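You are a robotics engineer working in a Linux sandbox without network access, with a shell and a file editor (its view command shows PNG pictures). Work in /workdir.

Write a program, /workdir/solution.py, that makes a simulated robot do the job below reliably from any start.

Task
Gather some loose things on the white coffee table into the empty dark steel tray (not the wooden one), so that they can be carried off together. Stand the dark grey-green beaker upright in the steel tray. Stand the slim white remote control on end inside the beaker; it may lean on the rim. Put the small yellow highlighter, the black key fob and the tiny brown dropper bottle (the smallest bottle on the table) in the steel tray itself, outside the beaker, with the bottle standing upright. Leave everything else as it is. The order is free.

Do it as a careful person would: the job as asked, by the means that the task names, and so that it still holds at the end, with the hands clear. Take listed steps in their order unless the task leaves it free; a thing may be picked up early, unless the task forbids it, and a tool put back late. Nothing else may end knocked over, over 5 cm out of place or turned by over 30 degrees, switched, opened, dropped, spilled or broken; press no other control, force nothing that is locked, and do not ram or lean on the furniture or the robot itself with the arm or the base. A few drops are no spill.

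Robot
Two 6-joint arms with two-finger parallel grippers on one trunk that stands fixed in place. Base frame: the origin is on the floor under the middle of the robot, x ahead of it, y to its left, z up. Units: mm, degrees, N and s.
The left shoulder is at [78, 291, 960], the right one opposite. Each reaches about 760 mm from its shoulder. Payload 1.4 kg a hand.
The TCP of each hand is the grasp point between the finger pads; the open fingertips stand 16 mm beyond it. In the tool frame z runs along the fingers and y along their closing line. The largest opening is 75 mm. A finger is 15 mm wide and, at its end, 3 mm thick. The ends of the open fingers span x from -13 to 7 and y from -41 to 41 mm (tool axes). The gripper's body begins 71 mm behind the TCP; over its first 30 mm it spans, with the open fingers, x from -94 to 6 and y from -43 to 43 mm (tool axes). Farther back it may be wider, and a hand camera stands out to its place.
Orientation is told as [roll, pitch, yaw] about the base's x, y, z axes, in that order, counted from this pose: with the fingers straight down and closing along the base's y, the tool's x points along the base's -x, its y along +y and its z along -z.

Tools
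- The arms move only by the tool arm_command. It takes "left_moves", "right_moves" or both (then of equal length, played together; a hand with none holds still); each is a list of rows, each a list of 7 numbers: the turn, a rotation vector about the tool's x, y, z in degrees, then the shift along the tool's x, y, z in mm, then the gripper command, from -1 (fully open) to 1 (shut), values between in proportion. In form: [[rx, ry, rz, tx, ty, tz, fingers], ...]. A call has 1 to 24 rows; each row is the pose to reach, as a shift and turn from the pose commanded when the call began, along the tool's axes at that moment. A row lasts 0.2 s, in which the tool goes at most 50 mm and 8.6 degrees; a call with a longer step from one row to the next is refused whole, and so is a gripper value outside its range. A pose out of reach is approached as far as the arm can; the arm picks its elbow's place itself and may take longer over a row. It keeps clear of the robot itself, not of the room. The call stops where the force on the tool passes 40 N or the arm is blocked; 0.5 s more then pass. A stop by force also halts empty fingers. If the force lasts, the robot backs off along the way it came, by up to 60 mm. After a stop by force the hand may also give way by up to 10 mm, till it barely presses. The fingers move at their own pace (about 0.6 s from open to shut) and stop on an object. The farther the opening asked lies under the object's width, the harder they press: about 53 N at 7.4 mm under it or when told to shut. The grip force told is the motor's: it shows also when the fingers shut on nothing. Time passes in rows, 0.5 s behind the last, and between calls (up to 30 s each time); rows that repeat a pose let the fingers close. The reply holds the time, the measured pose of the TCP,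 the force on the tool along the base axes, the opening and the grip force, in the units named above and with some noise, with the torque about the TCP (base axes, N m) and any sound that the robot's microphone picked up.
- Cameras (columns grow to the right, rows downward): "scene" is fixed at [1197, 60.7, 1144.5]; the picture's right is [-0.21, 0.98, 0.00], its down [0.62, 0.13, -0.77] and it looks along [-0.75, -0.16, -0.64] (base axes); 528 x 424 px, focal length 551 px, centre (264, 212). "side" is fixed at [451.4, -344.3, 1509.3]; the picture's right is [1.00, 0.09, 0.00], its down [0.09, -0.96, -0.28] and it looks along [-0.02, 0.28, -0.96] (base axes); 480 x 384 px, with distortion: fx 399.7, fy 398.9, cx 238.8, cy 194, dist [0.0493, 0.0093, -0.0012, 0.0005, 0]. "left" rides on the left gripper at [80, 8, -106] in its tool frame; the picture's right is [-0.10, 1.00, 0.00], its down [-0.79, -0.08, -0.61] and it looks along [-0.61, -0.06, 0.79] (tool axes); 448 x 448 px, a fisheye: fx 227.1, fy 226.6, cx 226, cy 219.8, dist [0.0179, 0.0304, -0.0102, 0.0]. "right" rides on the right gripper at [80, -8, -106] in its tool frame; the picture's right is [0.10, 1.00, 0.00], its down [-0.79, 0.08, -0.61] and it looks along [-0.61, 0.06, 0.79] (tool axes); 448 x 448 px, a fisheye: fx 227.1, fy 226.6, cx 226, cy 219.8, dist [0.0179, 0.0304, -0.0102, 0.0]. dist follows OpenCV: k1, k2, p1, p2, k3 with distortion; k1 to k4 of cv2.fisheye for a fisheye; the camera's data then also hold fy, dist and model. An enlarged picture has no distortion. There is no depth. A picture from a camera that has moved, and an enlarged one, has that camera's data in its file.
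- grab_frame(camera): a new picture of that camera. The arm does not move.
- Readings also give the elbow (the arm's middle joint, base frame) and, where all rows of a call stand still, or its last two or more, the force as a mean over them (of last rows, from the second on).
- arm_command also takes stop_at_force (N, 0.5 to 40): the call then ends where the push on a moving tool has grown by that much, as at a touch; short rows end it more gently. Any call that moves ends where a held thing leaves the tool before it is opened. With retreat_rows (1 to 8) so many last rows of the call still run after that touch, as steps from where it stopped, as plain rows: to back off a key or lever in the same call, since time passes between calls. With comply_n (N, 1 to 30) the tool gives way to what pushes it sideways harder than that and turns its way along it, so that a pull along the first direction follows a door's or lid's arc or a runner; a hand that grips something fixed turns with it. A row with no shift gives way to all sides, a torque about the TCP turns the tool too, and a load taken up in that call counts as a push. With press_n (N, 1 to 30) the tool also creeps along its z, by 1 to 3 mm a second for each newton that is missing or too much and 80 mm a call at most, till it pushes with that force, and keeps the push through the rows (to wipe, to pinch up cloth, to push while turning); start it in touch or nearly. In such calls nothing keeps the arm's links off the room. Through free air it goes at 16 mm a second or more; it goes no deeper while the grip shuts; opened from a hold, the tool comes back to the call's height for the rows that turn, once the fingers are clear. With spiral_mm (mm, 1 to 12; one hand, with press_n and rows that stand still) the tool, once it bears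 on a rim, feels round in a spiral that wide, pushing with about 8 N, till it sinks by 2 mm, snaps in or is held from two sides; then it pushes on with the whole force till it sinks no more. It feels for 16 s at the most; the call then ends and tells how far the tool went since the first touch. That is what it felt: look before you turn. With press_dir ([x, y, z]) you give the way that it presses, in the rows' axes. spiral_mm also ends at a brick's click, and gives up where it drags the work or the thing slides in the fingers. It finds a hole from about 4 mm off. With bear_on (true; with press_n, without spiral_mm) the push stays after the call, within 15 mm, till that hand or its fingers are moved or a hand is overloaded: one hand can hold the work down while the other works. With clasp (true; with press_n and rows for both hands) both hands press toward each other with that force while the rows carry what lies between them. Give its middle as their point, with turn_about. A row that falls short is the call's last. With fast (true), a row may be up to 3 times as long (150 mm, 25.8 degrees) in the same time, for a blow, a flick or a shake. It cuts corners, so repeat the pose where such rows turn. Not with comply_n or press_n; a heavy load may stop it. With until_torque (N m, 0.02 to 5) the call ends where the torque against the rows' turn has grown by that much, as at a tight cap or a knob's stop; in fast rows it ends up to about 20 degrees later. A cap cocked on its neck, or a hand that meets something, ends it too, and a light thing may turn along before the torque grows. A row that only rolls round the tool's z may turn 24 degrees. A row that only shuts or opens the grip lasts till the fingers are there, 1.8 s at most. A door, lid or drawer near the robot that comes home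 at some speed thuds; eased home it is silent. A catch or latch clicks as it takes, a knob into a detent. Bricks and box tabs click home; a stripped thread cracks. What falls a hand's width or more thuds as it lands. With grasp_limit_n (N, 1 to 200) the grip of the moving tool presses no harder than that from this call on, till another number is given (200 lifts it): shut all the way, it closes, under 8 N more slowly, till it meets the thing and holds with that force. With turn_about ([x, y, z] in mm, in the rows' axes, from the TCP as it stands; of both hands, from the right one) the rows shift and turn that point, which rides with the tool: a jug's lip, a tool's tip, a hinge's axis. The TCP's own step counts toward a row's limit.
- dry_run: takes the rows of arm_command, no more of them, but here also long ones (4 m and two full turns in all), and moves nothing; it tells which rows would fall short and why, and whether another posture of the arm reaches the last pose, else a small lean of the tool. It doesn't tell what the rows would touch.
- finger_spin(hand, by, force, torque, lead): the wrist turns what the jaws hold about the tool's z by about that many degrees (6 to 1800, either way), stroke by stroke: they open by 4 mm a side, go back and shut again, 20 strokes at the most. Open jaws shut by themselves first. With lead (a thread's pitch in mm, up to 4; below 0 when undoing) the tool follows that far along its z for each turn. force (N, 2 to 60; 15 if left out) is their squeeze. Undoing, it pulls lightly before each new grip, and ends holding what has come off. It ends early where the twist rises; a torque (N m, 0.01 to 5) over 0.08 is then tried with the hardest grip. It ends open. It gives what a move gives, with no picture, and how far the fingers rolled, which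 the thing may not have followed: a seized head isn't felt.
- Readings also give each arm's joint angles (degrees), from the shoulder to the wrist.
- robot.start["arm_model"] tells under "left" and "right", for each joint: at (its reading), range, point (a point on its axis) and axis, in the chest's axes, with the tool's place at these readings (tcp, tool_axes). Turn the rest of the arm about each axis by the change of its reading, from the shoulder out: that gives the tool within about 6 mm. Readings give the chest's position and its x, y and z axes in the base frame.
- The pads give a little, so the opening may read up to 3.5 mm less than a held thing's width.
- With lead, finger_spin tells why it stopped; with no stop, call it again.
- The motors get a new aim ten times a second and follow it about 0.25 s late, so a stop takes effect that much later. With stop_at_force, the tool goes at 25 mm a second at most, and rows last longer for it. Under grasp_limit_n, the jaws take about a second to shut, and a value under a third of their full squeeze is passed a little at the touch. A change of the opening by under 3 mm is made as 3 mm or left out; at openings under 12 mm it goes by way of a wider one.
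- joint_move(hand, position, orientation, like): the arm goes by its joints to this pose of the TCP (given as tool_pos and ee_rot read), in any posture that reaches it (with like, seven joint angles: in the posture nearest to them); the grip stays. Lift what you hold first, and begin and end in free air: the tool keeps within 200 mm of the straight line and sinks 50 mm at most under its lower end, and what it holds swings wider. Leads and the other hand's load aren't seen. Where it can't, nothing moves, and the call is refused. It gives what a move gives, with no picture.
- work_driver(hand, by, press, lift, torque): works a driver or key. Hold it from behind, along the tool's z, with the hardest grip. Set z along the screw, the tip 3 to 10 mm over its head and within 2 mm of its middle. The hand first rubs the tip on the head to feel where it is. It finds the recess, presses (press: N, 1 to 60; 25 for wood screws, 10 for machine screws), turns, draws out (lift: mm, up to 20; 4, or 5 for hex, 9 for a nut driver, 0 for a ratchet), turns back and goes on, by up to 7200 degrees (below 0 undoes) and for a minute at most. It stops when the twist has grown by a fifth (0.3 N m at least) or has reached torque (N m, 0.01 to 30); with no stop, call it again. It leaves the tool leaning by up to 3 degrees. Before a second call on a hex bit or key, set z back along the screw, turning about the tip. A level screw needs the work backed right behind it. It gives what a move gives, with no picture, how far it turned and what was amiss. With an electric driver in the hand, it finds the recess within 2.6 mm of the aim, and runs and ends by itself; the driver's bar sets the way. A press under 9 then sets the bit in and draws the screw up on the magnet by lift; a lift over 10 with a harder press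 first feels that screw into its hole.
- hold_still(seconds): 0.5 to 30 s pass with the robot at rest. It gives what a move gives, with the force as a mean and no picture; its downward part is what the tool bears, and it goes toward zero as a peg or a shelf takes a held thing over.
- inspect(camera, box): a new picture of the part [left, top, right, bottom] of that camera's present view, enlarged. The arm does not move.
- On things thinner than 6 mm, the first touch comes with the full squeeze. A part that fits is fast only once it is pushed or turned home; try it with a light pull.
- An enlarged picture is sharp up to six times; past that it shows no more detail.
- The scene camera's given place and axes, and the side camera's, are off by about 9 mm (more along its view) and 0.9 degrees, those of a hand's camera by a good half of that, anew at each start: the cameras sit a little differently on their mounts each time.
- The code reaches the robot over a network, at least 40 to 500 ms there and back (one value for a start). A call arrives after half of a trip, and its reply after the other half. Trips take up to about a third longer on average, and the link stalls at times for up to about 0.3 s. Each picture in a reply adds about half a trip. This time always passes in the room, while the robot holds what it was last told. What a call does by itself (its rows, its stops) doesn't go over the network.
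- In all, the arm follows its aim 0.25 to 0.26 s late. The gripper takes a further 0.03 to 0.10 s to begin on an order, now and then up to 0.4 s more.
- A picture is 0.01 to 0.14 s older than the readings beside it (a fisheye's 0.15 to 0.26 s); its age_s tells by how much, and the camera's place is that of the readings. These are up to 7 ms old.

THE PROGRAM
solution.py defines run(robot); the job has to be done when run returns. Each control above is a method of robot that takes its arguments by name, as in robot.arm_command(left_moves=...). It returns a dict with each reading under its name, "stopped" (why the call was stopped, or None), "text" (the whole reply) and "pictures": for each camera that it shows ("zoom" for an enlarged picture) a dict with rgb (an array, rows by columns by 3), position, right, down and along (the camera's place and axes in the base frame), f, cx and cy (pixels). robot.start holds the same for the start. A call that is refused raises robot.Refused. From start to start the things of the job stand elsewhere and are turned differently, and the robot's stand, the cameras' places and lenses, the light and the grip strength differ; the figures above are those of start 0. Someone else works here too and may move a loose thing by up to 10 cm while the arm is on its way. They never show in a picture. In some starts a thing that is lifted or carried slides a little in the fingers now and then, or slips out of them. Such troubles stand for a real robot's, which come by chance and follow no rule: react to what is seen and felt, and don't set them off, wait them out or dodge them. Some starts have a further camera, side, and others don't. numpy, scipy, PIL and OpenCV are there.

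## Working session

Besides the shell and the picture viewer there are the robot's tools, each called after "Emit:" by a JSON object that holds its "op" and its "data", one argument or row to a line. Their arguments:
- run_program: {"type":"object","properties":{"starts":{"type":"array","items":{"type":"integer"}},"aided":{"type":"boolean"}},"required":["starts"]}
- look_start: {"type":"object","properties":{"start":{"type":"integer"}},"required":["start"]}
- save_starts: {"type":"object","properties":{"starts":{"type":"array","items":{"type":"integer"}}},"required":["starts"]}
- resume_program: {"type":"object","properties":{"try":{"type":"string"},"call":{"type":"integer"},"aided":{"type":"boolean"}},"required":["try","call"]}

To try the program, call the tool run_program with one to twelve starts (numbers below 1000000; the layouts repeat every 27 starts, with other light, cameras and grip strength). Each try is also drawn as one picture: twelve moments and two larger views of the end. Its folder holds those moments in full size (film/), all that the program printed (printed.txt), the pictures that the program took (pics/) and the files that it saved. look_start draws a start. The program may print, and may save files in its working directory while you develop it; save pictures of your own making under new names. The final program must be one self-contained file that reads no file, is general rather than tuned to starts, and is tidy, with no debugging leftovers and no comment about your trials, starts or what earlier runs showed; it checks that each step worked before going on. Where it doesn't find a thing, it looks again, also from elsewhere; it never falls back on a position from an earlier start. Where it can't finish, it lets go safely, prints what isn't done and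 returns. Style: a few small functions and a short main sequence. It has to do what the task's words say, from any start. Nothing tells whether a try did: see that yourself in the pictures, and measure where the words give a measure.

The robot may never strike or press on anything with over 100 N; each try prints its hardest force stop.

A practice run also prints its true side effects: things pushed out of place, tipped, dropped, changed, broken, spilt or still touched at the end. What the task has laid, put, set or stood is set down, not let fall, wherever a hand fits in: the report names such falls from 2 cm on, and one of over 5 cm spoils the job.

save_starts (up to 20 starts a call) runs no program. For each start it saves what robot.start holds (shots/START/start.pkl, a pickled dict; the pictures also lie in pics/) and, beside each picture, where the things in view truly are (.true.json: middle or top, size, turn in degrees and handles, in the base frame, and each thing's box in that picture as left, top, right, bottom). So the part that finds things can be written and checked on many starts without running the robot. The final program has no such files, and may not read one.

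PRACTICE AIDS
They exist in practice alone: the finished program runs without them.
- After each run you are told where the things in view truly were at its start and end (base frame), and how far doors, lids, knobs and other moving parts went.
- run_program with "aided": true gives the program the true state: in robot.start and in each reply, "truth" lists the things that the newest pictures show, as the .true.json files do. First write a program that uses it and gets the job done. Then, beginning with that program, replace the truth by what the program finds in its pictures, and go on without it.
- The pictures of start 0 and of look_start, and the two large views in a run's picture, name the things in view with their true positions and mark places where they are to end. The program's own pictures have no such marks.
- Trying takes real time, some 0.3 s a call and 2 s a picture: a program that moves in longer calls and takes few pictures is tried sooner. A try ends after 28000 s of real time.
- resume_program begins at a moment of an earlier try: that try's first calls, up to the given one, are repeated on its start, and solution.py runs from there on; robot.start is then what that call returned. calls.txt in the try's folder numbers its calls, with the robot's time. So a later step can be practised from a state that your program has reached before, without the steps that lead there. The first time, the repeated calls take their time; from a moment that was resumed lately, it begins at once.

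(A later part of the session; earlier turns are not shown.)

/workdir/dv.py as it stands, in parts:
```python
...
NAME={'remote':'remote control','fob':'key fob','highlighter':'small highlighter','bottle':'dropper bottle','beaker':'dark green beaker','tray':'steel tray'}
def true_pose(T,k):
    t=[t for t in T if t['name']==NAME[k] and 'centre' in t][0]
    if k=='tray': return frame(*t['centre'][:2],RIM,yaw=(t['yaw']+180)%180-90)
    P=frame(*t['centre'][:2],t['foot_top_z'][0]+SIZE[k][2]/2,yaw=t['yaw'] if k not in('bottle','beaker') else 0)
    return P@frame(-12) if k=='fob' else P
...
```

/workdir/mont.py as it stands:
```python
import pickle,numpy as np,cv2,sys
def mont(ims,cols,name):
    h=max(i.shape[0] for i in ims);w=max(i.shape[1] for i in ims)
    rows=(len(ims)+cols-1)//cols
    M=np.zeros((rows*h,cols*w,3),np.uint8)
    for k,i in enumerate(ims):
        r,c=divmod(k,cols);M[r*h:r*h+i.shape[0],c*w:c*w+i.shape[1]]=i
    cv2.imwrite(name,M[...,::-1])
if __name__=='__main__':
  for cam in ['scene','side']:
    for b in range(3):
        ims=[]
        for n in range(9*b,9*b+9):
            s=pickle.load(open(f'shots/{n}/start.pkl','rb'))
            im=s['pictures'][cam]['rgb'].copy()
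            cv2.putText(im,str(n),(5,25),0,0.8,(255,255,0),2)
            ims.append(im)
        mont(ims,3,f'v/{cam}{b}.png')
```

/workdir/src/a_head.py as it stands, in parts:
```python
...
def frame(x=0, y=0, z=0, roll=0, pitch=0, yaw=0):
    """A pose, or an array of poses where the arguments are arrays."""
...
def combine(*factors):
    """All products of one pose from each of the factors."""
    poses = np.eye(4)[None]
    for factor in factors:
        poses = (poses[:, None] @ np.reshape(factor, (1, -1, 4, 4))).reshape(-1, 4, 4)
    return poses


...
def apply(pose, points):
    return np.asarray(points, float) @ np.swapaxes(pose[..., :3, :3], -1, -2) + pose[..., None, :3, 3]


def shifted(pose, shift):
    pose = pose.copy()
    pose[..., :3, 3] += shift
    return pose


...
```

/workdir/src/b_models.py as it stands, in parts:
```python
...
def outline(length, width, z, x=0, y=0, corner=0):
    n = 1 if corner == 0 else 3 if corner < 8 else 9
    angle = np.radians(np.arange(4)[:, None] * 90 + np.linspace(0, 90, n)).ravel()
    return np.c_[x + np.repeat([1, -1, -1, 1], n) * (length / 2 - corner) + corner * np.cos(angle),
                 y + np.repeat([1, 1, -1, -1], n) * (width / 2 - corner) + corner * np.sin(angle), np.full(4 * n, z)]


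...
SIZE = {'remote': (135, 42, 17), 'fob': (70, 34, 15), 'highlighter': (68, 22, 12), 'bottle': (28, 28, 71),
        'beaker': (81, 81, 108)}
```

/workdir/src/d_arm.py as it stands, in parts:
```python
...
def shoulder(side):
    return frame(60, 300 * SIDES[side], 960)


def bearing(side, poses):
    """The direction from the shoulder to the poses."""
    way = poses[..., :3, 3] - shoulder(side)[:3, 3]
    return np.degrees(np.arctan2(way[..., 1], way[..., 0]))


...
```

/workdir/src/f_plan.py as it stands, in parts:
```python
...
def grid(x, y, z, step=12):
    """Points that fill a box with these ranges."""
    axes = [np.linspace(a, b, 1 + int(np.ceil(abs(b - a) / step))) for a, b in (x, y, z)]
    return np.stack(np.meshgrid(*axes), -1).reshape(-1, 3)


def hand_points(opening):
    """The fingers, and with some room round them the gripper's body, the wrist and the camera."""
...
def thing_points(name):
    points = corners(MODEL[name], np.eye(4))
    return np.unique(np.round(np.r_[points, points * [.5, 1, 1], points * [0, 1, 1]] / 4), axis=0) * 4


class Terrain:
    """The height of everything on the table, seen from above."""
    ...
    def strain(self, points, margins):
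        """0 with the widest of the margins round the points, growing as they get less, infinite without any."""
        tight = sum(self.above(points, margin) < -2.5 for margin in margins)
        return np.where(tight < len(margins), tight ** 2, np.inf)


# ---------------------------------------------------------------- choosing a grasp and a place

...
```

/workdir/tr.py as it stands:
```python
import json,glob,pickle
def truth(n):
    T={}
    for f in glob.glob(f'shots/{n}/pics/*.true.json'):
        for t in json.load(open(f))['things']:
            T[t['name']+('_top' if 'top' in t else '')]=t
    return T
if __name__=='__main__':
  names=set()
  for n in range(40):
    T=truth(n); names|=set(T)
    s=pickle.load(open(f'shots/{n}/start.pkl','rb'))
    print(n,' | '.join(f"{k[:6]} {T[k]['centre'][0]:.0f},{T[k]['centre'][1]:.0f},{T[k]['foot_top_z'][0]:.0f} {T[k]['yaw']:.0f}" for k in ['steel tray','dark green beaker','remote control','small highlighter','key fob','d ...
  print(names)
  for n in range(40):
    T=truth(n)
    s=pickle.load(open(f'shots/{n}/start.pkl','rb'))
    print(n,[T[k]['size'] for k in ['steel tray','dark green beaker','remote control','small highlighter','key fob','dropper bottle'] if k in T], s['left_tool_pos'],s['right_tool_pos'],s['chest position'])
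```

```bash
cd /workdir
python - <<'EOF'
p='/workdir/src/f_plan.py'; s=open(p).read()
a=s.index("# ---------------------------------------------------------------- choosing")
s=s[:a]+'''# ---------------------------------------------------------------- choosing the next step

Holds = namedtuple('Holds', 'poses costs opening drag', defaults=(False,))
Plan = namedtuple('Plan', 'name hand holds places grasp goal cost')
HOME = {'bottle': (10, 78), 'highlighter': (-125, -10), 'fob': (-105, 55), 'beaker': (60, -30)}   # wished-for spots


def in_tray(world, pose):
    return bool((abs((inv(world['tray']) @ pose)[:2, 3]) < np.array(TRAY_RIM) / 2 - 15).all())


def heading(poses):
    return np.degrees(np.arctan2(poses[..., 1, 0], poses[..., 0, 0]))


def turn(a, b):
    """The angle between two poses."""
    return np.degrees(np.arccos(np.clip(((a[..., :3, :3] * b[..., :3, :3]).sum((-1, -2)) - 1) / 2, -1, 1)))


def rest_on(poses, points, height):
    """The poses raised or lowered till the lowest of their points is at this height."""
    return shifted(poses, (height - apply(poses, points)[..., 2].min(-1))[..., None] * UP)


def grasps(world, name, by_end=False):
    """Ways to take the thing: the beaker by its rim, the bottle by its body, the others across their width."""
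    pose, turns, pitches = world[name], frame(yaw=np.arange(0, 360, 15)), np.arange(-45, 26, 5)
    if name == 'beaker':
        walls = frame(0, [39.5, -39.5], 54, [-5, 5])
        poses, opening = combine(pose, turns, walls, frame(pitch=pitches[:10]), frame(-8, 0, -4)), 40
    elif name == 'bottle':
        poses, opening = combine(pose, turns, frame(pitch=pitches[:-3]), frame(-4, 0, 4)), 56
    else:
        along, pitches = ([50], [10, 15, 20, 25]) if by_end else ([0, -10, -20], pitches)
        poses = combine(frame(*pose[:3, 3], yaw=heading(pose) + [0, 180]), frame(along), frame(pitch=pitches),
                        frame(-2, 0, 9))
        poses = rest_on(poses, [[-7, 0, -16], [5, 0, -16]], FLOOR if in_tray(world, pose) else TABLE)
        return Holds(poses, 0 if by_end else (1 - poses[:, 2, 2]) * 6 + gap(poses, pose) / 15, SIZE[name][1] + 24)
    return Holds(poses, (1 - poses[:, 2, 2]) * 6, opening)


def presses(world, name, hand):
    """Ways to put one tip of the open fingers on a flat thing's nearer half. That reaches farther than any grasp."""
    length, width, height = SIZE[name]
    ends = shifted(world[name] @ frame([(width - length) / 2, (length - width) / 2]), height / 2 * UP)
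    spot = min(ends, key=lambda end: gap(end, shoulder(hand.side)))
    aims = combine(frame(*spot[:3, 3], yaw=bearing(hand.side, spot) + np.arange(-30, 31, 10)),
                   frame(5, 0, 4, 0, np.arange(-54, -29, 4)))
    poses = np.concatenate([combine(aims, frame(yaw=-side * np.array([0, 20, 40, 60])), frame(7, side * 38.5, 16))
                            for side in (-1, 1)])
    return Holds(poses, np.maximum(5 - hand.slack(poses), 0) ** 2, OPEN, drag=True)


def stretch(hand, poses):
    """The cost of coming near the joints' limits."""
    room = hand.slack(poses)
    return np.where(room > 1.5, np.maximum(8 - room, 0) ** 2 / 8, np.inf)


def choose(world, name, hand, holds, places, held=False):
    """The cheapest pair of a hold and a place for which the hand reaches and fits at both ends, or None."""
    terrain, points = Terrain(world, name), hand_points(holds.opening)
    costs = holds.costs + turn(holds.poses, hand.pose) / (15 if gap(hand.pose, world[name]) < 80 else 100)
    if not held:
        costs = costs + terrain.strain(apply(holds.poses, points), (2, 6, 10, 16))
        costs = costs + (0 if holds.drag else stretch(hand, holds.poses))
    usable = [i for i in np.argsort(costs)[:80] if costs[i] < 200]
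    goals, goal_costs = places(world, name, hand)
    goals, goal_costs = goals[np.isfinite(goal_costs)], goal_costs[np.isfinite(goal_costs)]
    if not usable or not len(goals):
        return None
    grips = inv(world[name]) @ holds.poses[usable]
    totals = np.array([stretch(hand, goals @ grip) + cost + goal_costs for grip, cost in zip(grips, costs[usable])])
    order, best = np.argsort(totals, axis=None)[:np.isfinite(totals).sum()], None
    for start in range(0, len(order), 500):
        i, j = np.unravel_index(order[start:start + 500], totals.shape)
        if best and best.cost <= totals[i[0], j[0]]:
            break
        way = [world[name] + k * (goals[j] - world[name]) for k in ((.25, .5, .75, 1) if holds.drag else (1,))]
        full = totals[i, j] + np.max([terrain.strain(apply(w @ grips[i], points), (2, 6, 12)) for w in way], 0)
        k = full.argmin()
        if full[k] < (best.cost if best else np.inf):
            best = Plan(name, hand, holds, places, grips[i[k]], goals[j[k]], full[k])
    return best


def spots(world, name, hand, places, height, yaws):
    """The thing at those of the places that the hand may reach, and the cost of its nearness to anything else."""
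    goals = combine(places[gap(places, shoulder(hand.side)) < 640], frame(yaw=yaws))
    goals[:, 2, 3] = height + SIZE[name][2] / 2
    return goals, Terrain(world, name).strain(apply(goals, thing_points(name)), (4, 10, 16, 24))


def tray_places(world, name, hand, home=None):
    floor = combine(world['tray'], frame(*grid((-155, 155), (-95, 95), (0, 0), 10).T))
    yaws = np.arange(0, 360, 20) if name in FLAT else heading(world[name]) + np.arange(-60, 61, 20)
    goals, costs = spots(world, name, hand, floor, FLOOR, yaws)
    costs = costs + gap(goals, world['tray'] @ frame(*home or HOME[name])) / 25
    if name == 'beaker':
        turns = bearing(hand.side, goals)[:, None] + [-30, -15, 0, 15, 30]
        costs = costs + stretch(hand, frame(goals[:, :1, 3], goals[:, 1:2, 3], FLOOR + 125, 0, -75, turns)).min(1)
    return goals, costs


def corner_cleared(world, name, hand):
    return tray_places(world, name, hand, home=(-110, -70))


def in_beaker(world, name, hand):
    stand = frame(*world['beaker'][:2, 3], FLOOR + 5 + SIZE[name][0] / 2, yaw=np.arange(0, 360, 10))
    goals = combine(stand, frame(pitch=[-90, 90]), frame(roll=[0, 180]))
    return goals, np.zeros(len(goals))


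def on_table(world, goals, costs, name):
    """Rule out places nearer to the table's edge than anything has been seen to stand."""
    return goals, np.where(apply(goals, thing_points(name))[..., 0].min(1) > world['edge'], costs, np.inf)


def handy_places(world, name, hand):
    """Places on the table where the thing lies well for its grasp: the remote across the arm, the others along it."""
    around = combine(frame(*world[name][:2, 3]), frame(*grid((-150, 90), (-120, 120), (0, 0), 15).T))
    goals, costs = spots(world, name, hand, around, TABLE, np.arange(0, 360, 20))
    askew = abs(np.sin(np.radians(heading(goals) - bearing(hand.side, goals) - 90 * (name == 'remote'))))
    wanted = 330 if name == 'remote' else 440
    costs = costs + 20 * askew + abs(gap(goals, shoulder(hand.side)) - wanted) / 15 + gap(goals, world[name]) / 50
    return on_table(world, goals, costs, name)


def nearer_places(world, name, hand):
    """Places nearer to the shoulder that the thing can slide to in a straight line."""
    shifts = grid((-200, 40), (-140, 140), (0, 0), 10)
    goals = combine(frame(*shifts.T), world[name])
    way = apply(world[name], thing_points(name)) + shifts[:, None]
    terrain, now = Terrain(world, name), apply(world[name], thing_points(name))
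    costs = terrain.strain(way, (4, 12, 24, 40)) + 3 * np.max(
        [terrain.strain(now + k * (way - now), (0, 4)) for k in (.2, .4, .6, .8)], 0)
    left, before = gap(goals, shoulder(hand.side)), gap(world[name], shoulder(hand.side))
    costs = np.where(left < before - 25, costs + abs(left - 400) / 8 + gap(goals, world[name]) / 50, np.inf)
    return (goals, costs) if in_tray(world, world[name]) else on_table(world, goals, costs, name)


def finished(world, name):
    pose = world.get(name)
    if pose is None or not in_tray(world, pose):
        return False
    if name == 'remote':
        return finished(world, 'beaker') and gap(pose, world['beaker']) < 30 and abs(pose[2, 0]) > .8
    return name in FLAT or pose[2, 2] > .9


def next_step(world, hands, name):
    """Carry the thing to its place; else make room for it, lay it better on the table or slide it nearer."""
    hand, other = sorted(hands, key=lambda hand: gap(world[name], shoulder(hand.side)))
    final = grasps(world, name, by_end=name == 'remote'), in_beaker if name == 'remote' else tray_places
    plan = choose(world, name, hand, *final)
    placed = [thing for thing in SMALL if finished(world, thing)]
    if not plan and placed and choose({k: v for k, v in world.items() if k not in placed}, name, hand, *final):
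        blocker = min(placed, key=lambda thing: gap(world[thing], shoulder(hand.side)))
        plan = (choose(world, blocker, other, presses(world, blocker, other), nearer_places) if blocker in FLAT
                else choose(world, blocker, other, grasps(world, blocker), corner_cleared))
    if not plan and name in FLAT:
        plan = (choose(world, name, hand, grasps(world, name), handy_places)
                or choose(world, name, hand, presses(world, name, hand), nearer_places))
    return plan


def next_plan(world, hands):
    """The first step that can be made: tall things go before the flat ones beside them, near ones before far ones."""
    flat = sorted({'highlighter', 'fob'} & world.keys(), key=lambda name: gap(world[name], shoulder('left')))
    for name in ['bottle', *flat, 'beaker'] + ['remote'] * finished(world, 'beaker'):
        plan = name in world and not finished(world, name) and next_step(world, hands, name)
        if plan:
            return plan
'''
open(p,'w').write(s)
p='/workdir/src/b_models.py'; s=open(p).read()
s=s.rstrip()+"\nSMALL, FLAT = ('bottle', 'highlighter', 'fob'), ('highlighter', 'fob', 'remote')\n\n\n"
open(p,'w').write(s)
EOF
cat > t5.py <<'EOF'
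from dv import *
from tr import truth
class Stub:
    def __init__(s,side): s.side=side; s.pose=frame(450,150*SIDES[side],800); s.bias=np.zeros(3)
    def slack(s,p): return slack(s.side,shifted(p,s.bias))
def world_of(n):
    t=truth(n); T=list(t.values()); w={k:true_pose(T,k) for k in NAME}
    bx,by=w['bottle'][:2,3]; 
    tin=[v for k,v in t.items() if k=='tall red tea tin']
    if tin: bx,by=tin[0]['centre'][0]-87,tin[0]['centre'][1]-195
    w['clutter']=[outline(500,500,490,bx+245,by+115+250),outline(450,450,700,bx+245,by+115+250)]
    w['edge']=w['bottle'][0,3]-14
    return w
if __name__=='__main__':
  for a in sys.argv[1:]:
    n=int(a); w=world_of(n%27); s=f'{n}: '; t0=time.time(); hands=[Stub('left'),Stub('right')]
    if n>=27:
        for h in hands: h.bias=np.random.default_rng(n).normal(0,7,3)
    for i in range(14):
        p=next_plan(w,hands)
        if not p: break
        H=p.goal@p.grasp; G=w[p.name]@p.grasp; w[p.name]=p.goal
        s+=f"{p.hand.side[0].upper()}{p.name[:3]}:{p.places.__name__[:4]}({p.cost:.0f}) "
    print(s,'OK' if all(finished(w,k) for k in SIZE) else 'FAIL',round(time.time()-t0),flush=True)
EOF
(python t5.py $(seq 0 13) > v/a.txt 2>&1 & python t5.py $(seq 14 26) > v/b.txt 2>&1; wait); cat v/a.txt v/b.txt
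```

```text
Traceback (most recent call last):
  File "/workdir/t5.py", line 20, in <module>
    p=next_plan(w,hands)
  File "/workdir/src/f_plan.py", line 232, in next_plan
    for name in ['bottle', *flat, 'beaker'] + ['remote'] * finished(world, 'beaker'):
                                              ~~~~~~~~~~~^~~~~~~~~~~~~~~~~~~~~~~~~~~
TypeError: can't multiply sequence by non-int of type 'numpy.bool'
Traceback (most recent call last):
  File "/workdir/t5.py", line 20, in <module>
    p=next_plan(w,hands)
  File "/workdir/src/f_plan.py", line 232, in next_plan
    for name in ['bottle', *flat, 'beaker'] + ['remote'] * finished(world, 'beaker'):
                                              ~~~~~~~~~~~^~~~~~~~~~~~~~~~~~~~~~~~~~~
TypeError: can't multiply sequence by non-int of type 'numpy.bool'
```

```bash
cd /workdir && ls && wc -l src/*.py
```

```text
__pycache__
core.py
dv.py
gt.py
mont.py
pics
r1.py
runs
shots
solution.py
src
start0
t1.py
t2.py
t3.py
t4.py
t5.py
t_vis.py
tr.py
v
vis.py
   71 src/a_head.py
   51 src/b_models.py
  139 src/c_vision.py
   31 src/d_arm.py
   43 src/e_hand.py
  235 src/f_plan.py
  570 total
```

```bash
cd /workdir && cat src/a_head.py src/b_models.py src/c_vision.py
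```

```text
"""Gather the beaker, remote control, highlighter, key fob and dropper bottle into the steel tray.

Poses are 4 x 4 matrices in the base frame, in mm and degrees. A hand's frame has its origin at the TCP, z back up
the fingers, y along their closing line and x away from the camera. A thing's frame has its origin at its middle.
"""
from collections import namedtuple
from itertools import product

import cv2
import numpy as np
from scipy.spatial.transform import Rotation

TABLE, FLOOR, RIM = 425.0, 427.0, 473.0         # heights of the table top and of the tray's floor and rim
TRAY_RIM, TRAY_FLOOR = (414, 283), (346, 220)   # length and width
OPEN = 75.0
SIDES = {'left': 1, 'right': -1}
UP = np.array([0.0, 0.0, 1.0])


class Setback(Exception):
    """A step did not work; the job goes on from a new look."""


# ---------------------------------------------------------------- geometry

def frame(x=0, y=0, z=0, roll=0, pitch=0, yaw=0):
    """A pose, or an array of poses where the arguments are arrays."""
    six = np.stack(np.broadcast_arrays(x, y, z, roll, pitch, yaw), -1).astype(float)
    pose = np.tile(np.eye(4), (six.size // 6, 1, 1))
    pose[:, :3, :3] = Rotation.from_euler('xyz', six.reshape(-1, 6)[:, 3:], degrees=True).as_matrix()
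    pose[:, :3, 3] = six.reshape(-1, 6)[:, :3]
    return pose.reshape(*six.shape[:-1], 4, 4)


def combine(*factors):
    """All products of one pose from each of the factors."""
    poses = np.eye(4)[None]
    for factor in factors:
        poses = (poses[:, None] @ np.reshape(factor, (1, -1, 4, 4))).reshape(-1, 4, 4)
    return poses


def numbers(pose):
    """The inverse of frame()."""
    r = pose[:3, :3]
    angles = np.arctan2([r[2, 1], -r[2, 0], r[1, 0]], [r[2, 2], np.hypot(r[0, 0], r[1, 0]), r[0, 0]])
    return np.r_[pose[:3, 3], np.degrees(angles)]


def apply(pose, points):
    return np.asarray(points, float) @ np.swapaxes(pose[..., :3, :3], -1, -2) + pose[..., None, :3, 3]


def shifted(pose, shift):
    pose = pose.copy()
    pose[..., :3, 3] += shift
    return pose


def gap(a, b):
    """The level distance between two poses."""
    return np.linalg.norm(a[..., :2, 3] - b[..., :2, 3], axis=-1)


def unit(v):
    return v / np.linalg.norm(v, axis=-1, keepdims=True)


inv = np.linalg.inv


# ---------------------------------------------------------------- what the things look like

def outline(length, width, z, x=0, y=0, corner=0):
    n = 1 if corner == 0 else 3 if corner < 8 else 9
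    angle = np.radians(np.arange(4)[:, None] * 90 + np.linspace(0, 90, n)).ravel()
    return np.c_[x + np.repeat([1, -1, -1, 1], n) * (length / 2 - corner) + corner * np.cos(angle),
                 y + np.repeat([1, 1, -1, -1], n) * (width / 2 - corner) + corner * np.sin(angle), np.full(4 * n, z)]


def disc(diameter, z, x=0):
    return outline(diameter, diameter, z, x, corner=diameter / 2)


def solid(low, high, colour, *marks):
    """A convex part, with (outline, colour) marks on its top. Colours are relative to the table's."""
    return np.r_[low, high], colour, marks


def finger_model(opening):
    def section(side, z, back, thick):
        inner, outer = side * opening / 2, side * (opening / 2 + thick)
        return np.array([[-7, inner, z], [back, inner, z], [back, outer, z], [-7, outer, z]])
    cuts = [(-16, 5, 2.5), (0, 20, 6), (20, 39, 11), (40, 58, 20)]
    return [solid(section(side, *a), section(side, *b), (.12, .12, .12))
            for side in (-1, 1) for a, b in zip(cuts, cuts[1:])]


REMOTE_KEYS = [(outline(9.5, 10.5, 8.5, x, y), (1.1, .55, .28) if (x, y) == (0, -8.3) else (1.05, 1, .95))
               for x in (0, -17, -34.2, -51.5) for y in (-8.3, 8.3)]
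MODEL = {
    'remote': [solid(outline(134, 41, -7, corner=4), outline(134, 41, 5, corner=4), (1, .95, .95),
                     (outline(132, 39, 8, corner=4), (1.35, 1.25, 1.1)),
                     (outline(38.5, 30, 8.5, 40.5), (.85, .9, .8)), *REMOTE_KEYS)],
    'fob': [solid(outline(69, 33, -6, corner=6), outline(69, 33, 4, corner=6), (.17, .16, .19),
                  *[(outline(11, 16, 7.5, x), (.42, .4, .36)) for x in (-16.2, 0, 16.2)]),
            solid(disc(25, -6, 47), disc(25, -5, 47), (.4, .4, .4), (disc(20, -5.5, 47), None))],
    'highlighter': [solid(outline(46, 22, -5, -11, corner=3), outline(46, 22, 5, -11, corner=3), (.7, .7, .14)),
                    solid(outline(22, 20.5, -5, 23), outline(22, 20.5, 5.5, 23), (.2, .19, .2))],
    'bottle': [solid(disc(28, -35), disc(28, 14), (.5, .27, .17)),
               solid(disc(24, 20), disc(24, 35.5), (.9, .85, .8), (disc(23, 35.5), (1.3, 1.2, 1.1)))],
    'beaker': [solid(disc(62, -54), disc(81.4, 54), (.62, .65, .62),
                     (disc(81.4, 54), (.18, .24, .25)), (disc(76.8, 54), (.62, .65, .62)))],
    'tray': [solid(outline(*TRAY_RIM, -3, corner=50), outline(*TRAY_RIM, -2, corner=50), (.38, .38, .38),
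                   (outline(396, 266, -1, corner=42), (.3, .3, .3)),
                   (outline(350, 226, FLOOR - RIM, corner=22), (.38, .38, .38)))],
}
SIZE = {'remote': (135, 42, 17), 'fob': (70, 34, 15), 'highlighter': (68, 22, 12), 'bottle': (28, 28, 71),
        'beaker': (81, 81, 108)}
SMALL, FLAT = ('bottle', 'highlighter', 'fob'), ('highlighter', 'fob', 'remote')


# ---------------------------------------------------------------- pictures

Picture = namedtuple('Picture', 'pose f centre fisheye rgb seen', defaults=(None, None, None))
LOOK_DOWN = frame(roll=180)


def picture(raw):
    pose = np.eye(4)
    pose[:3] = np.c_[raw['right'], raw['down'], raw['along'], raw['position']]
    return Picture(pose, np.array([raw['f'], raw.get('fy', raw['f'])]), np.array([raw['cx'], raw['cy']]) - .5,
                   raw['dist'] if raw.get('model') == 'fisheye' else None, raw['rgb'],
                   np.ones(raw['rgb'].shape[:2], np.uint8))


def project(pic, points):
    q = (np.asarray(points, float) - pic.pose[:3, 3]) @ pic.pose[:3, :3]
    if pic.fisheye is None:
        scale = 1 / np.maximum(q[..., 2], 1e-3)
    else:
        r = np.hypot(q[..., 0], q[..., 1]) + 1e-9
        angle = np.arctan2(r, q[..., 2])
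        scale = angle * np.polyval([*pic.fisheye[::-1], 1], np.minimum(angle, 1.3) ** 2) / r
    return q[..., :2] * scale[..., None] * pic.f + pic.centre


def ray(pic, pixels):
    d = (pixels - pic.centre) / pic.f
    return np.concatenate([d, np.ones_like(d[..., :1])], -1) @ pic.pose[:3, :3].T


def window(pic, points, grain, axes=None, margin=8):
    """The picture redrawn round some points at `grain` mm a pixel, as by a camera turned to them or to `axes`."""
    eye, middle = pic.pose[:3, 3], np.mean(points, 0)
    pose = np.eye(4) if axes is None else axes.copy()
    if axes is None:
        along = unit(middle - eye)
        down = unit(np.cross(along, pic.pose[:3, 0]))
        pose[:3, :3] = np.c_[np.cross(down, along), down, along]
    pose[:3, 3] = eye
    view = Picture(pose, (middle - eye) @ pose[:3, 2] / grain, np.zeros(2))
    uv = project(view, points).clip(-900, 900)
    view = view._replace(centre=margin - uv.min(0))
    grid = np.dstack(np.meshgrid(*map(np.arange, np.ptp(uv, axis=0).astype(int) + 2 * margin)))
    source = project(pic, eye + ray(view, grid)).clip(-1e4, 1e4).astype(np.float32)
    smooth = cv2.GaussianBlur(pic.rgb, (0, 0), max(.3, .45 * pic.f[0] * grain / np.linalg.norm(middle - eye)))
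    return view._replace(rgb=cv2.remap(smooth, source, None, cv2.INTER_LINEAR, borderMode=cv2.BORDER_REPLICATE),
                         seen=cv2.remap(pic.seen, source, None, cv2.INTER_NEAREST))


def corners(model, pose):
    return apply(pose, np.concatenate([part[0] for part in model]))


def draw(pic, model, pose, ground=1.0):
    """How the model would look in this picture, and which pixels it covers."""
    height, width = pic.seen.shape
    image = np.full((3 * height, 3 * width, 4), (150 * ground,) * 3 + (0,), np.uint8)
    eye = apply(inv(pose), pic.pose[None, :3, 3])[0]
    for points, colour, marks in sorted(model, key=lambda part: -np.linalg.norm(part[0].mean(0) - eye)):
        for points, colour in [(points, colour)] + [mark for mark in marks if eye[2] > mark[0][0, 2]]:
            uv = (48 * project(pic, apply(pose, points)) + 16).clip(-1e6, 1e6).astype(np.int32)
            cv2.fillConvexPoly(image, cv2.convexHull(uv), [150 * c for c in colour or [ground] * 3] + [255], shift=4)
    image = cv2.resize(image, (width, height), interpolation=cv2.INTER_AREA)
    return image[..., :3], (image[..., 3] > 0).astype(np.uint8)


def grow(mask, pixels):
    return cv2.dilate(mask, cv2.getStructuringElement(cv2.MORPH_ELLIPSE, (2 * pixels + 1,) * 2))


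def detail(rgb):
    """Edge directions and local colour contrast, which soft shadows and colour casts hardly change."""
    logs = np.log(cv2.GaussianBlur(rgb.astype(np.float32), (0, 0), 1.1) + 6)
    tones = cv2.transform(logs, np.float32([[.33, .33, .33], [1, -1, 0], [.4, .4, -.8]]))
    dx, dy = cv2.Sobel(tones, -1, 1, 0, scale=1 / 8), cv2.Sobel(tones, -1, 0, 1, scale=1 / 8)
    xx, yy, xy = (dx * dx).sum(2), (dy * dy).sum(2), (dx * dy).sum(2)
    edges = np.dstack([xx - yy, 2 * xy]) / (xx + yy + .025 ** 2)[..., None]
    contrast = (tones - cv2.GaussianBlur(tones, (0, 0), 3.5)) * np.float32([4, 8, 8])
    return np.dstack([1.4 * edges, np.tanh(contrast)])


def search(view, model, poses, ground=1.0):
    """Slide the model, in each of the poses, over a view from straight above: (score, pose), best first."""
    seen = detail(view.rgb) * view.seen[..., None]
    power, found = (seen ** 2).sum(2), []
    for pose in poses:
        uv = project(view, corners(model, pose))
        width, height = np.ptp(uv, axis=0).astype(int) + 12
        if height > power.shape[0] or width > power.shape[1]:
            continue
        patch = view._replace(centre=view.centre + 6 - uv.min(0), seen=np.empty((height, width)))
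        rgb, cover = draw(patch, model, pose, ground)
        mask = grow(cover, 2).astype(np.float32)
        wanted = detail(rgb) * mask[..., None]
        own = (wanted ** 2).sum()
        score = sum(cv2.matchTemplate(seen[..., i], wanted[..., i], cv2.TM_CCORR) for i in range(5))
        score /= np.sqrt(own * (cv2.matchTemplate(power, mask, cv2.TM_CCORR) + .1 * own))
        for _ in range(3):
            _, best, _, at = cv2.minMaxLoc(score)
            cv2.circle(score, at, 20, 0, -1)
            line = ray(view, project(patch, pose[:3, 3]) + at)
            place = view.pose[:3, 3] + line * (pose[2, 3] - view.pose[2, 3]) / line[2]
            found.append((best, shifted(pose, place - pose[:3, 3])))
    return sorted(found, key=lambda match: -match[0])


def refine(pic, model, pose, play, grains, ground=1.0, rim_only=False):
    """Fit the model to the picture from coarse to fine. `play` is the doubt in its own x, y, z, roll, pitch, yaw."""
    free, x = np.flatnonzero(play), np.zeros(6)
    hold = (.03 / np.array(play, float)[free]) ** 2
    radius = np.linalg.norm(corners(model, np.eye(4)), axis=1).max()
    for grain in grains:
        view = window(pic, corners(model, pose @ frame(*x)), grain)
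        cover = draw(view, model, pose @ frame(*x))[1]
        mask = grow(cover, 4) * view.seen * (grow(1 - cover, 3) if rim_only else 1) > 0
        if mask.sum() < 30:
            return 0.0, pose
        seen = detail(view.rgb)[mask].ravel()

        def looks(x):
            wanted = detail(draw(view, model, pose @ frame(*x), ground)[0])[mask].ravel()
            return wanted / (np.linalg.norm(wanted) + 1e-6)

        steps = np.diag(.4 * grain * np.r_[1, 1, 1, [np.degrees(1 / radius)] * 3])[free]
        for _ in range(8):
            now = looks(x)
            slope = np.array([(looks(x + s) - looks(x - s)) / (2 * s.sum()) for s in steps])
            gain = max(now @ seen, 1e-3)
            change = np.zeros(6)
            change[free] = np.linalg.solve(slope @ slope.T + np.diag(hold),
                                           slope @ (seen / gain - now) - hold * x[free])
            x = max((x + k * change for k in (0, 1, 3, 8)),
                    key=lambda x: looks(x) @ seen / gain - hold @ x[free] ** 2 / 2)
            if looks(x) @ seen < 1.002 * gain:
                break
    own = (detail(draw(view, model, pose @ frame(*x), ground)[0])[mask] ** 2).sum()
    return float(looks(x) @ seen / np.sqrt(seen @ seen + .1 * own + 1e-6)), pose @ frame(*x)
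```

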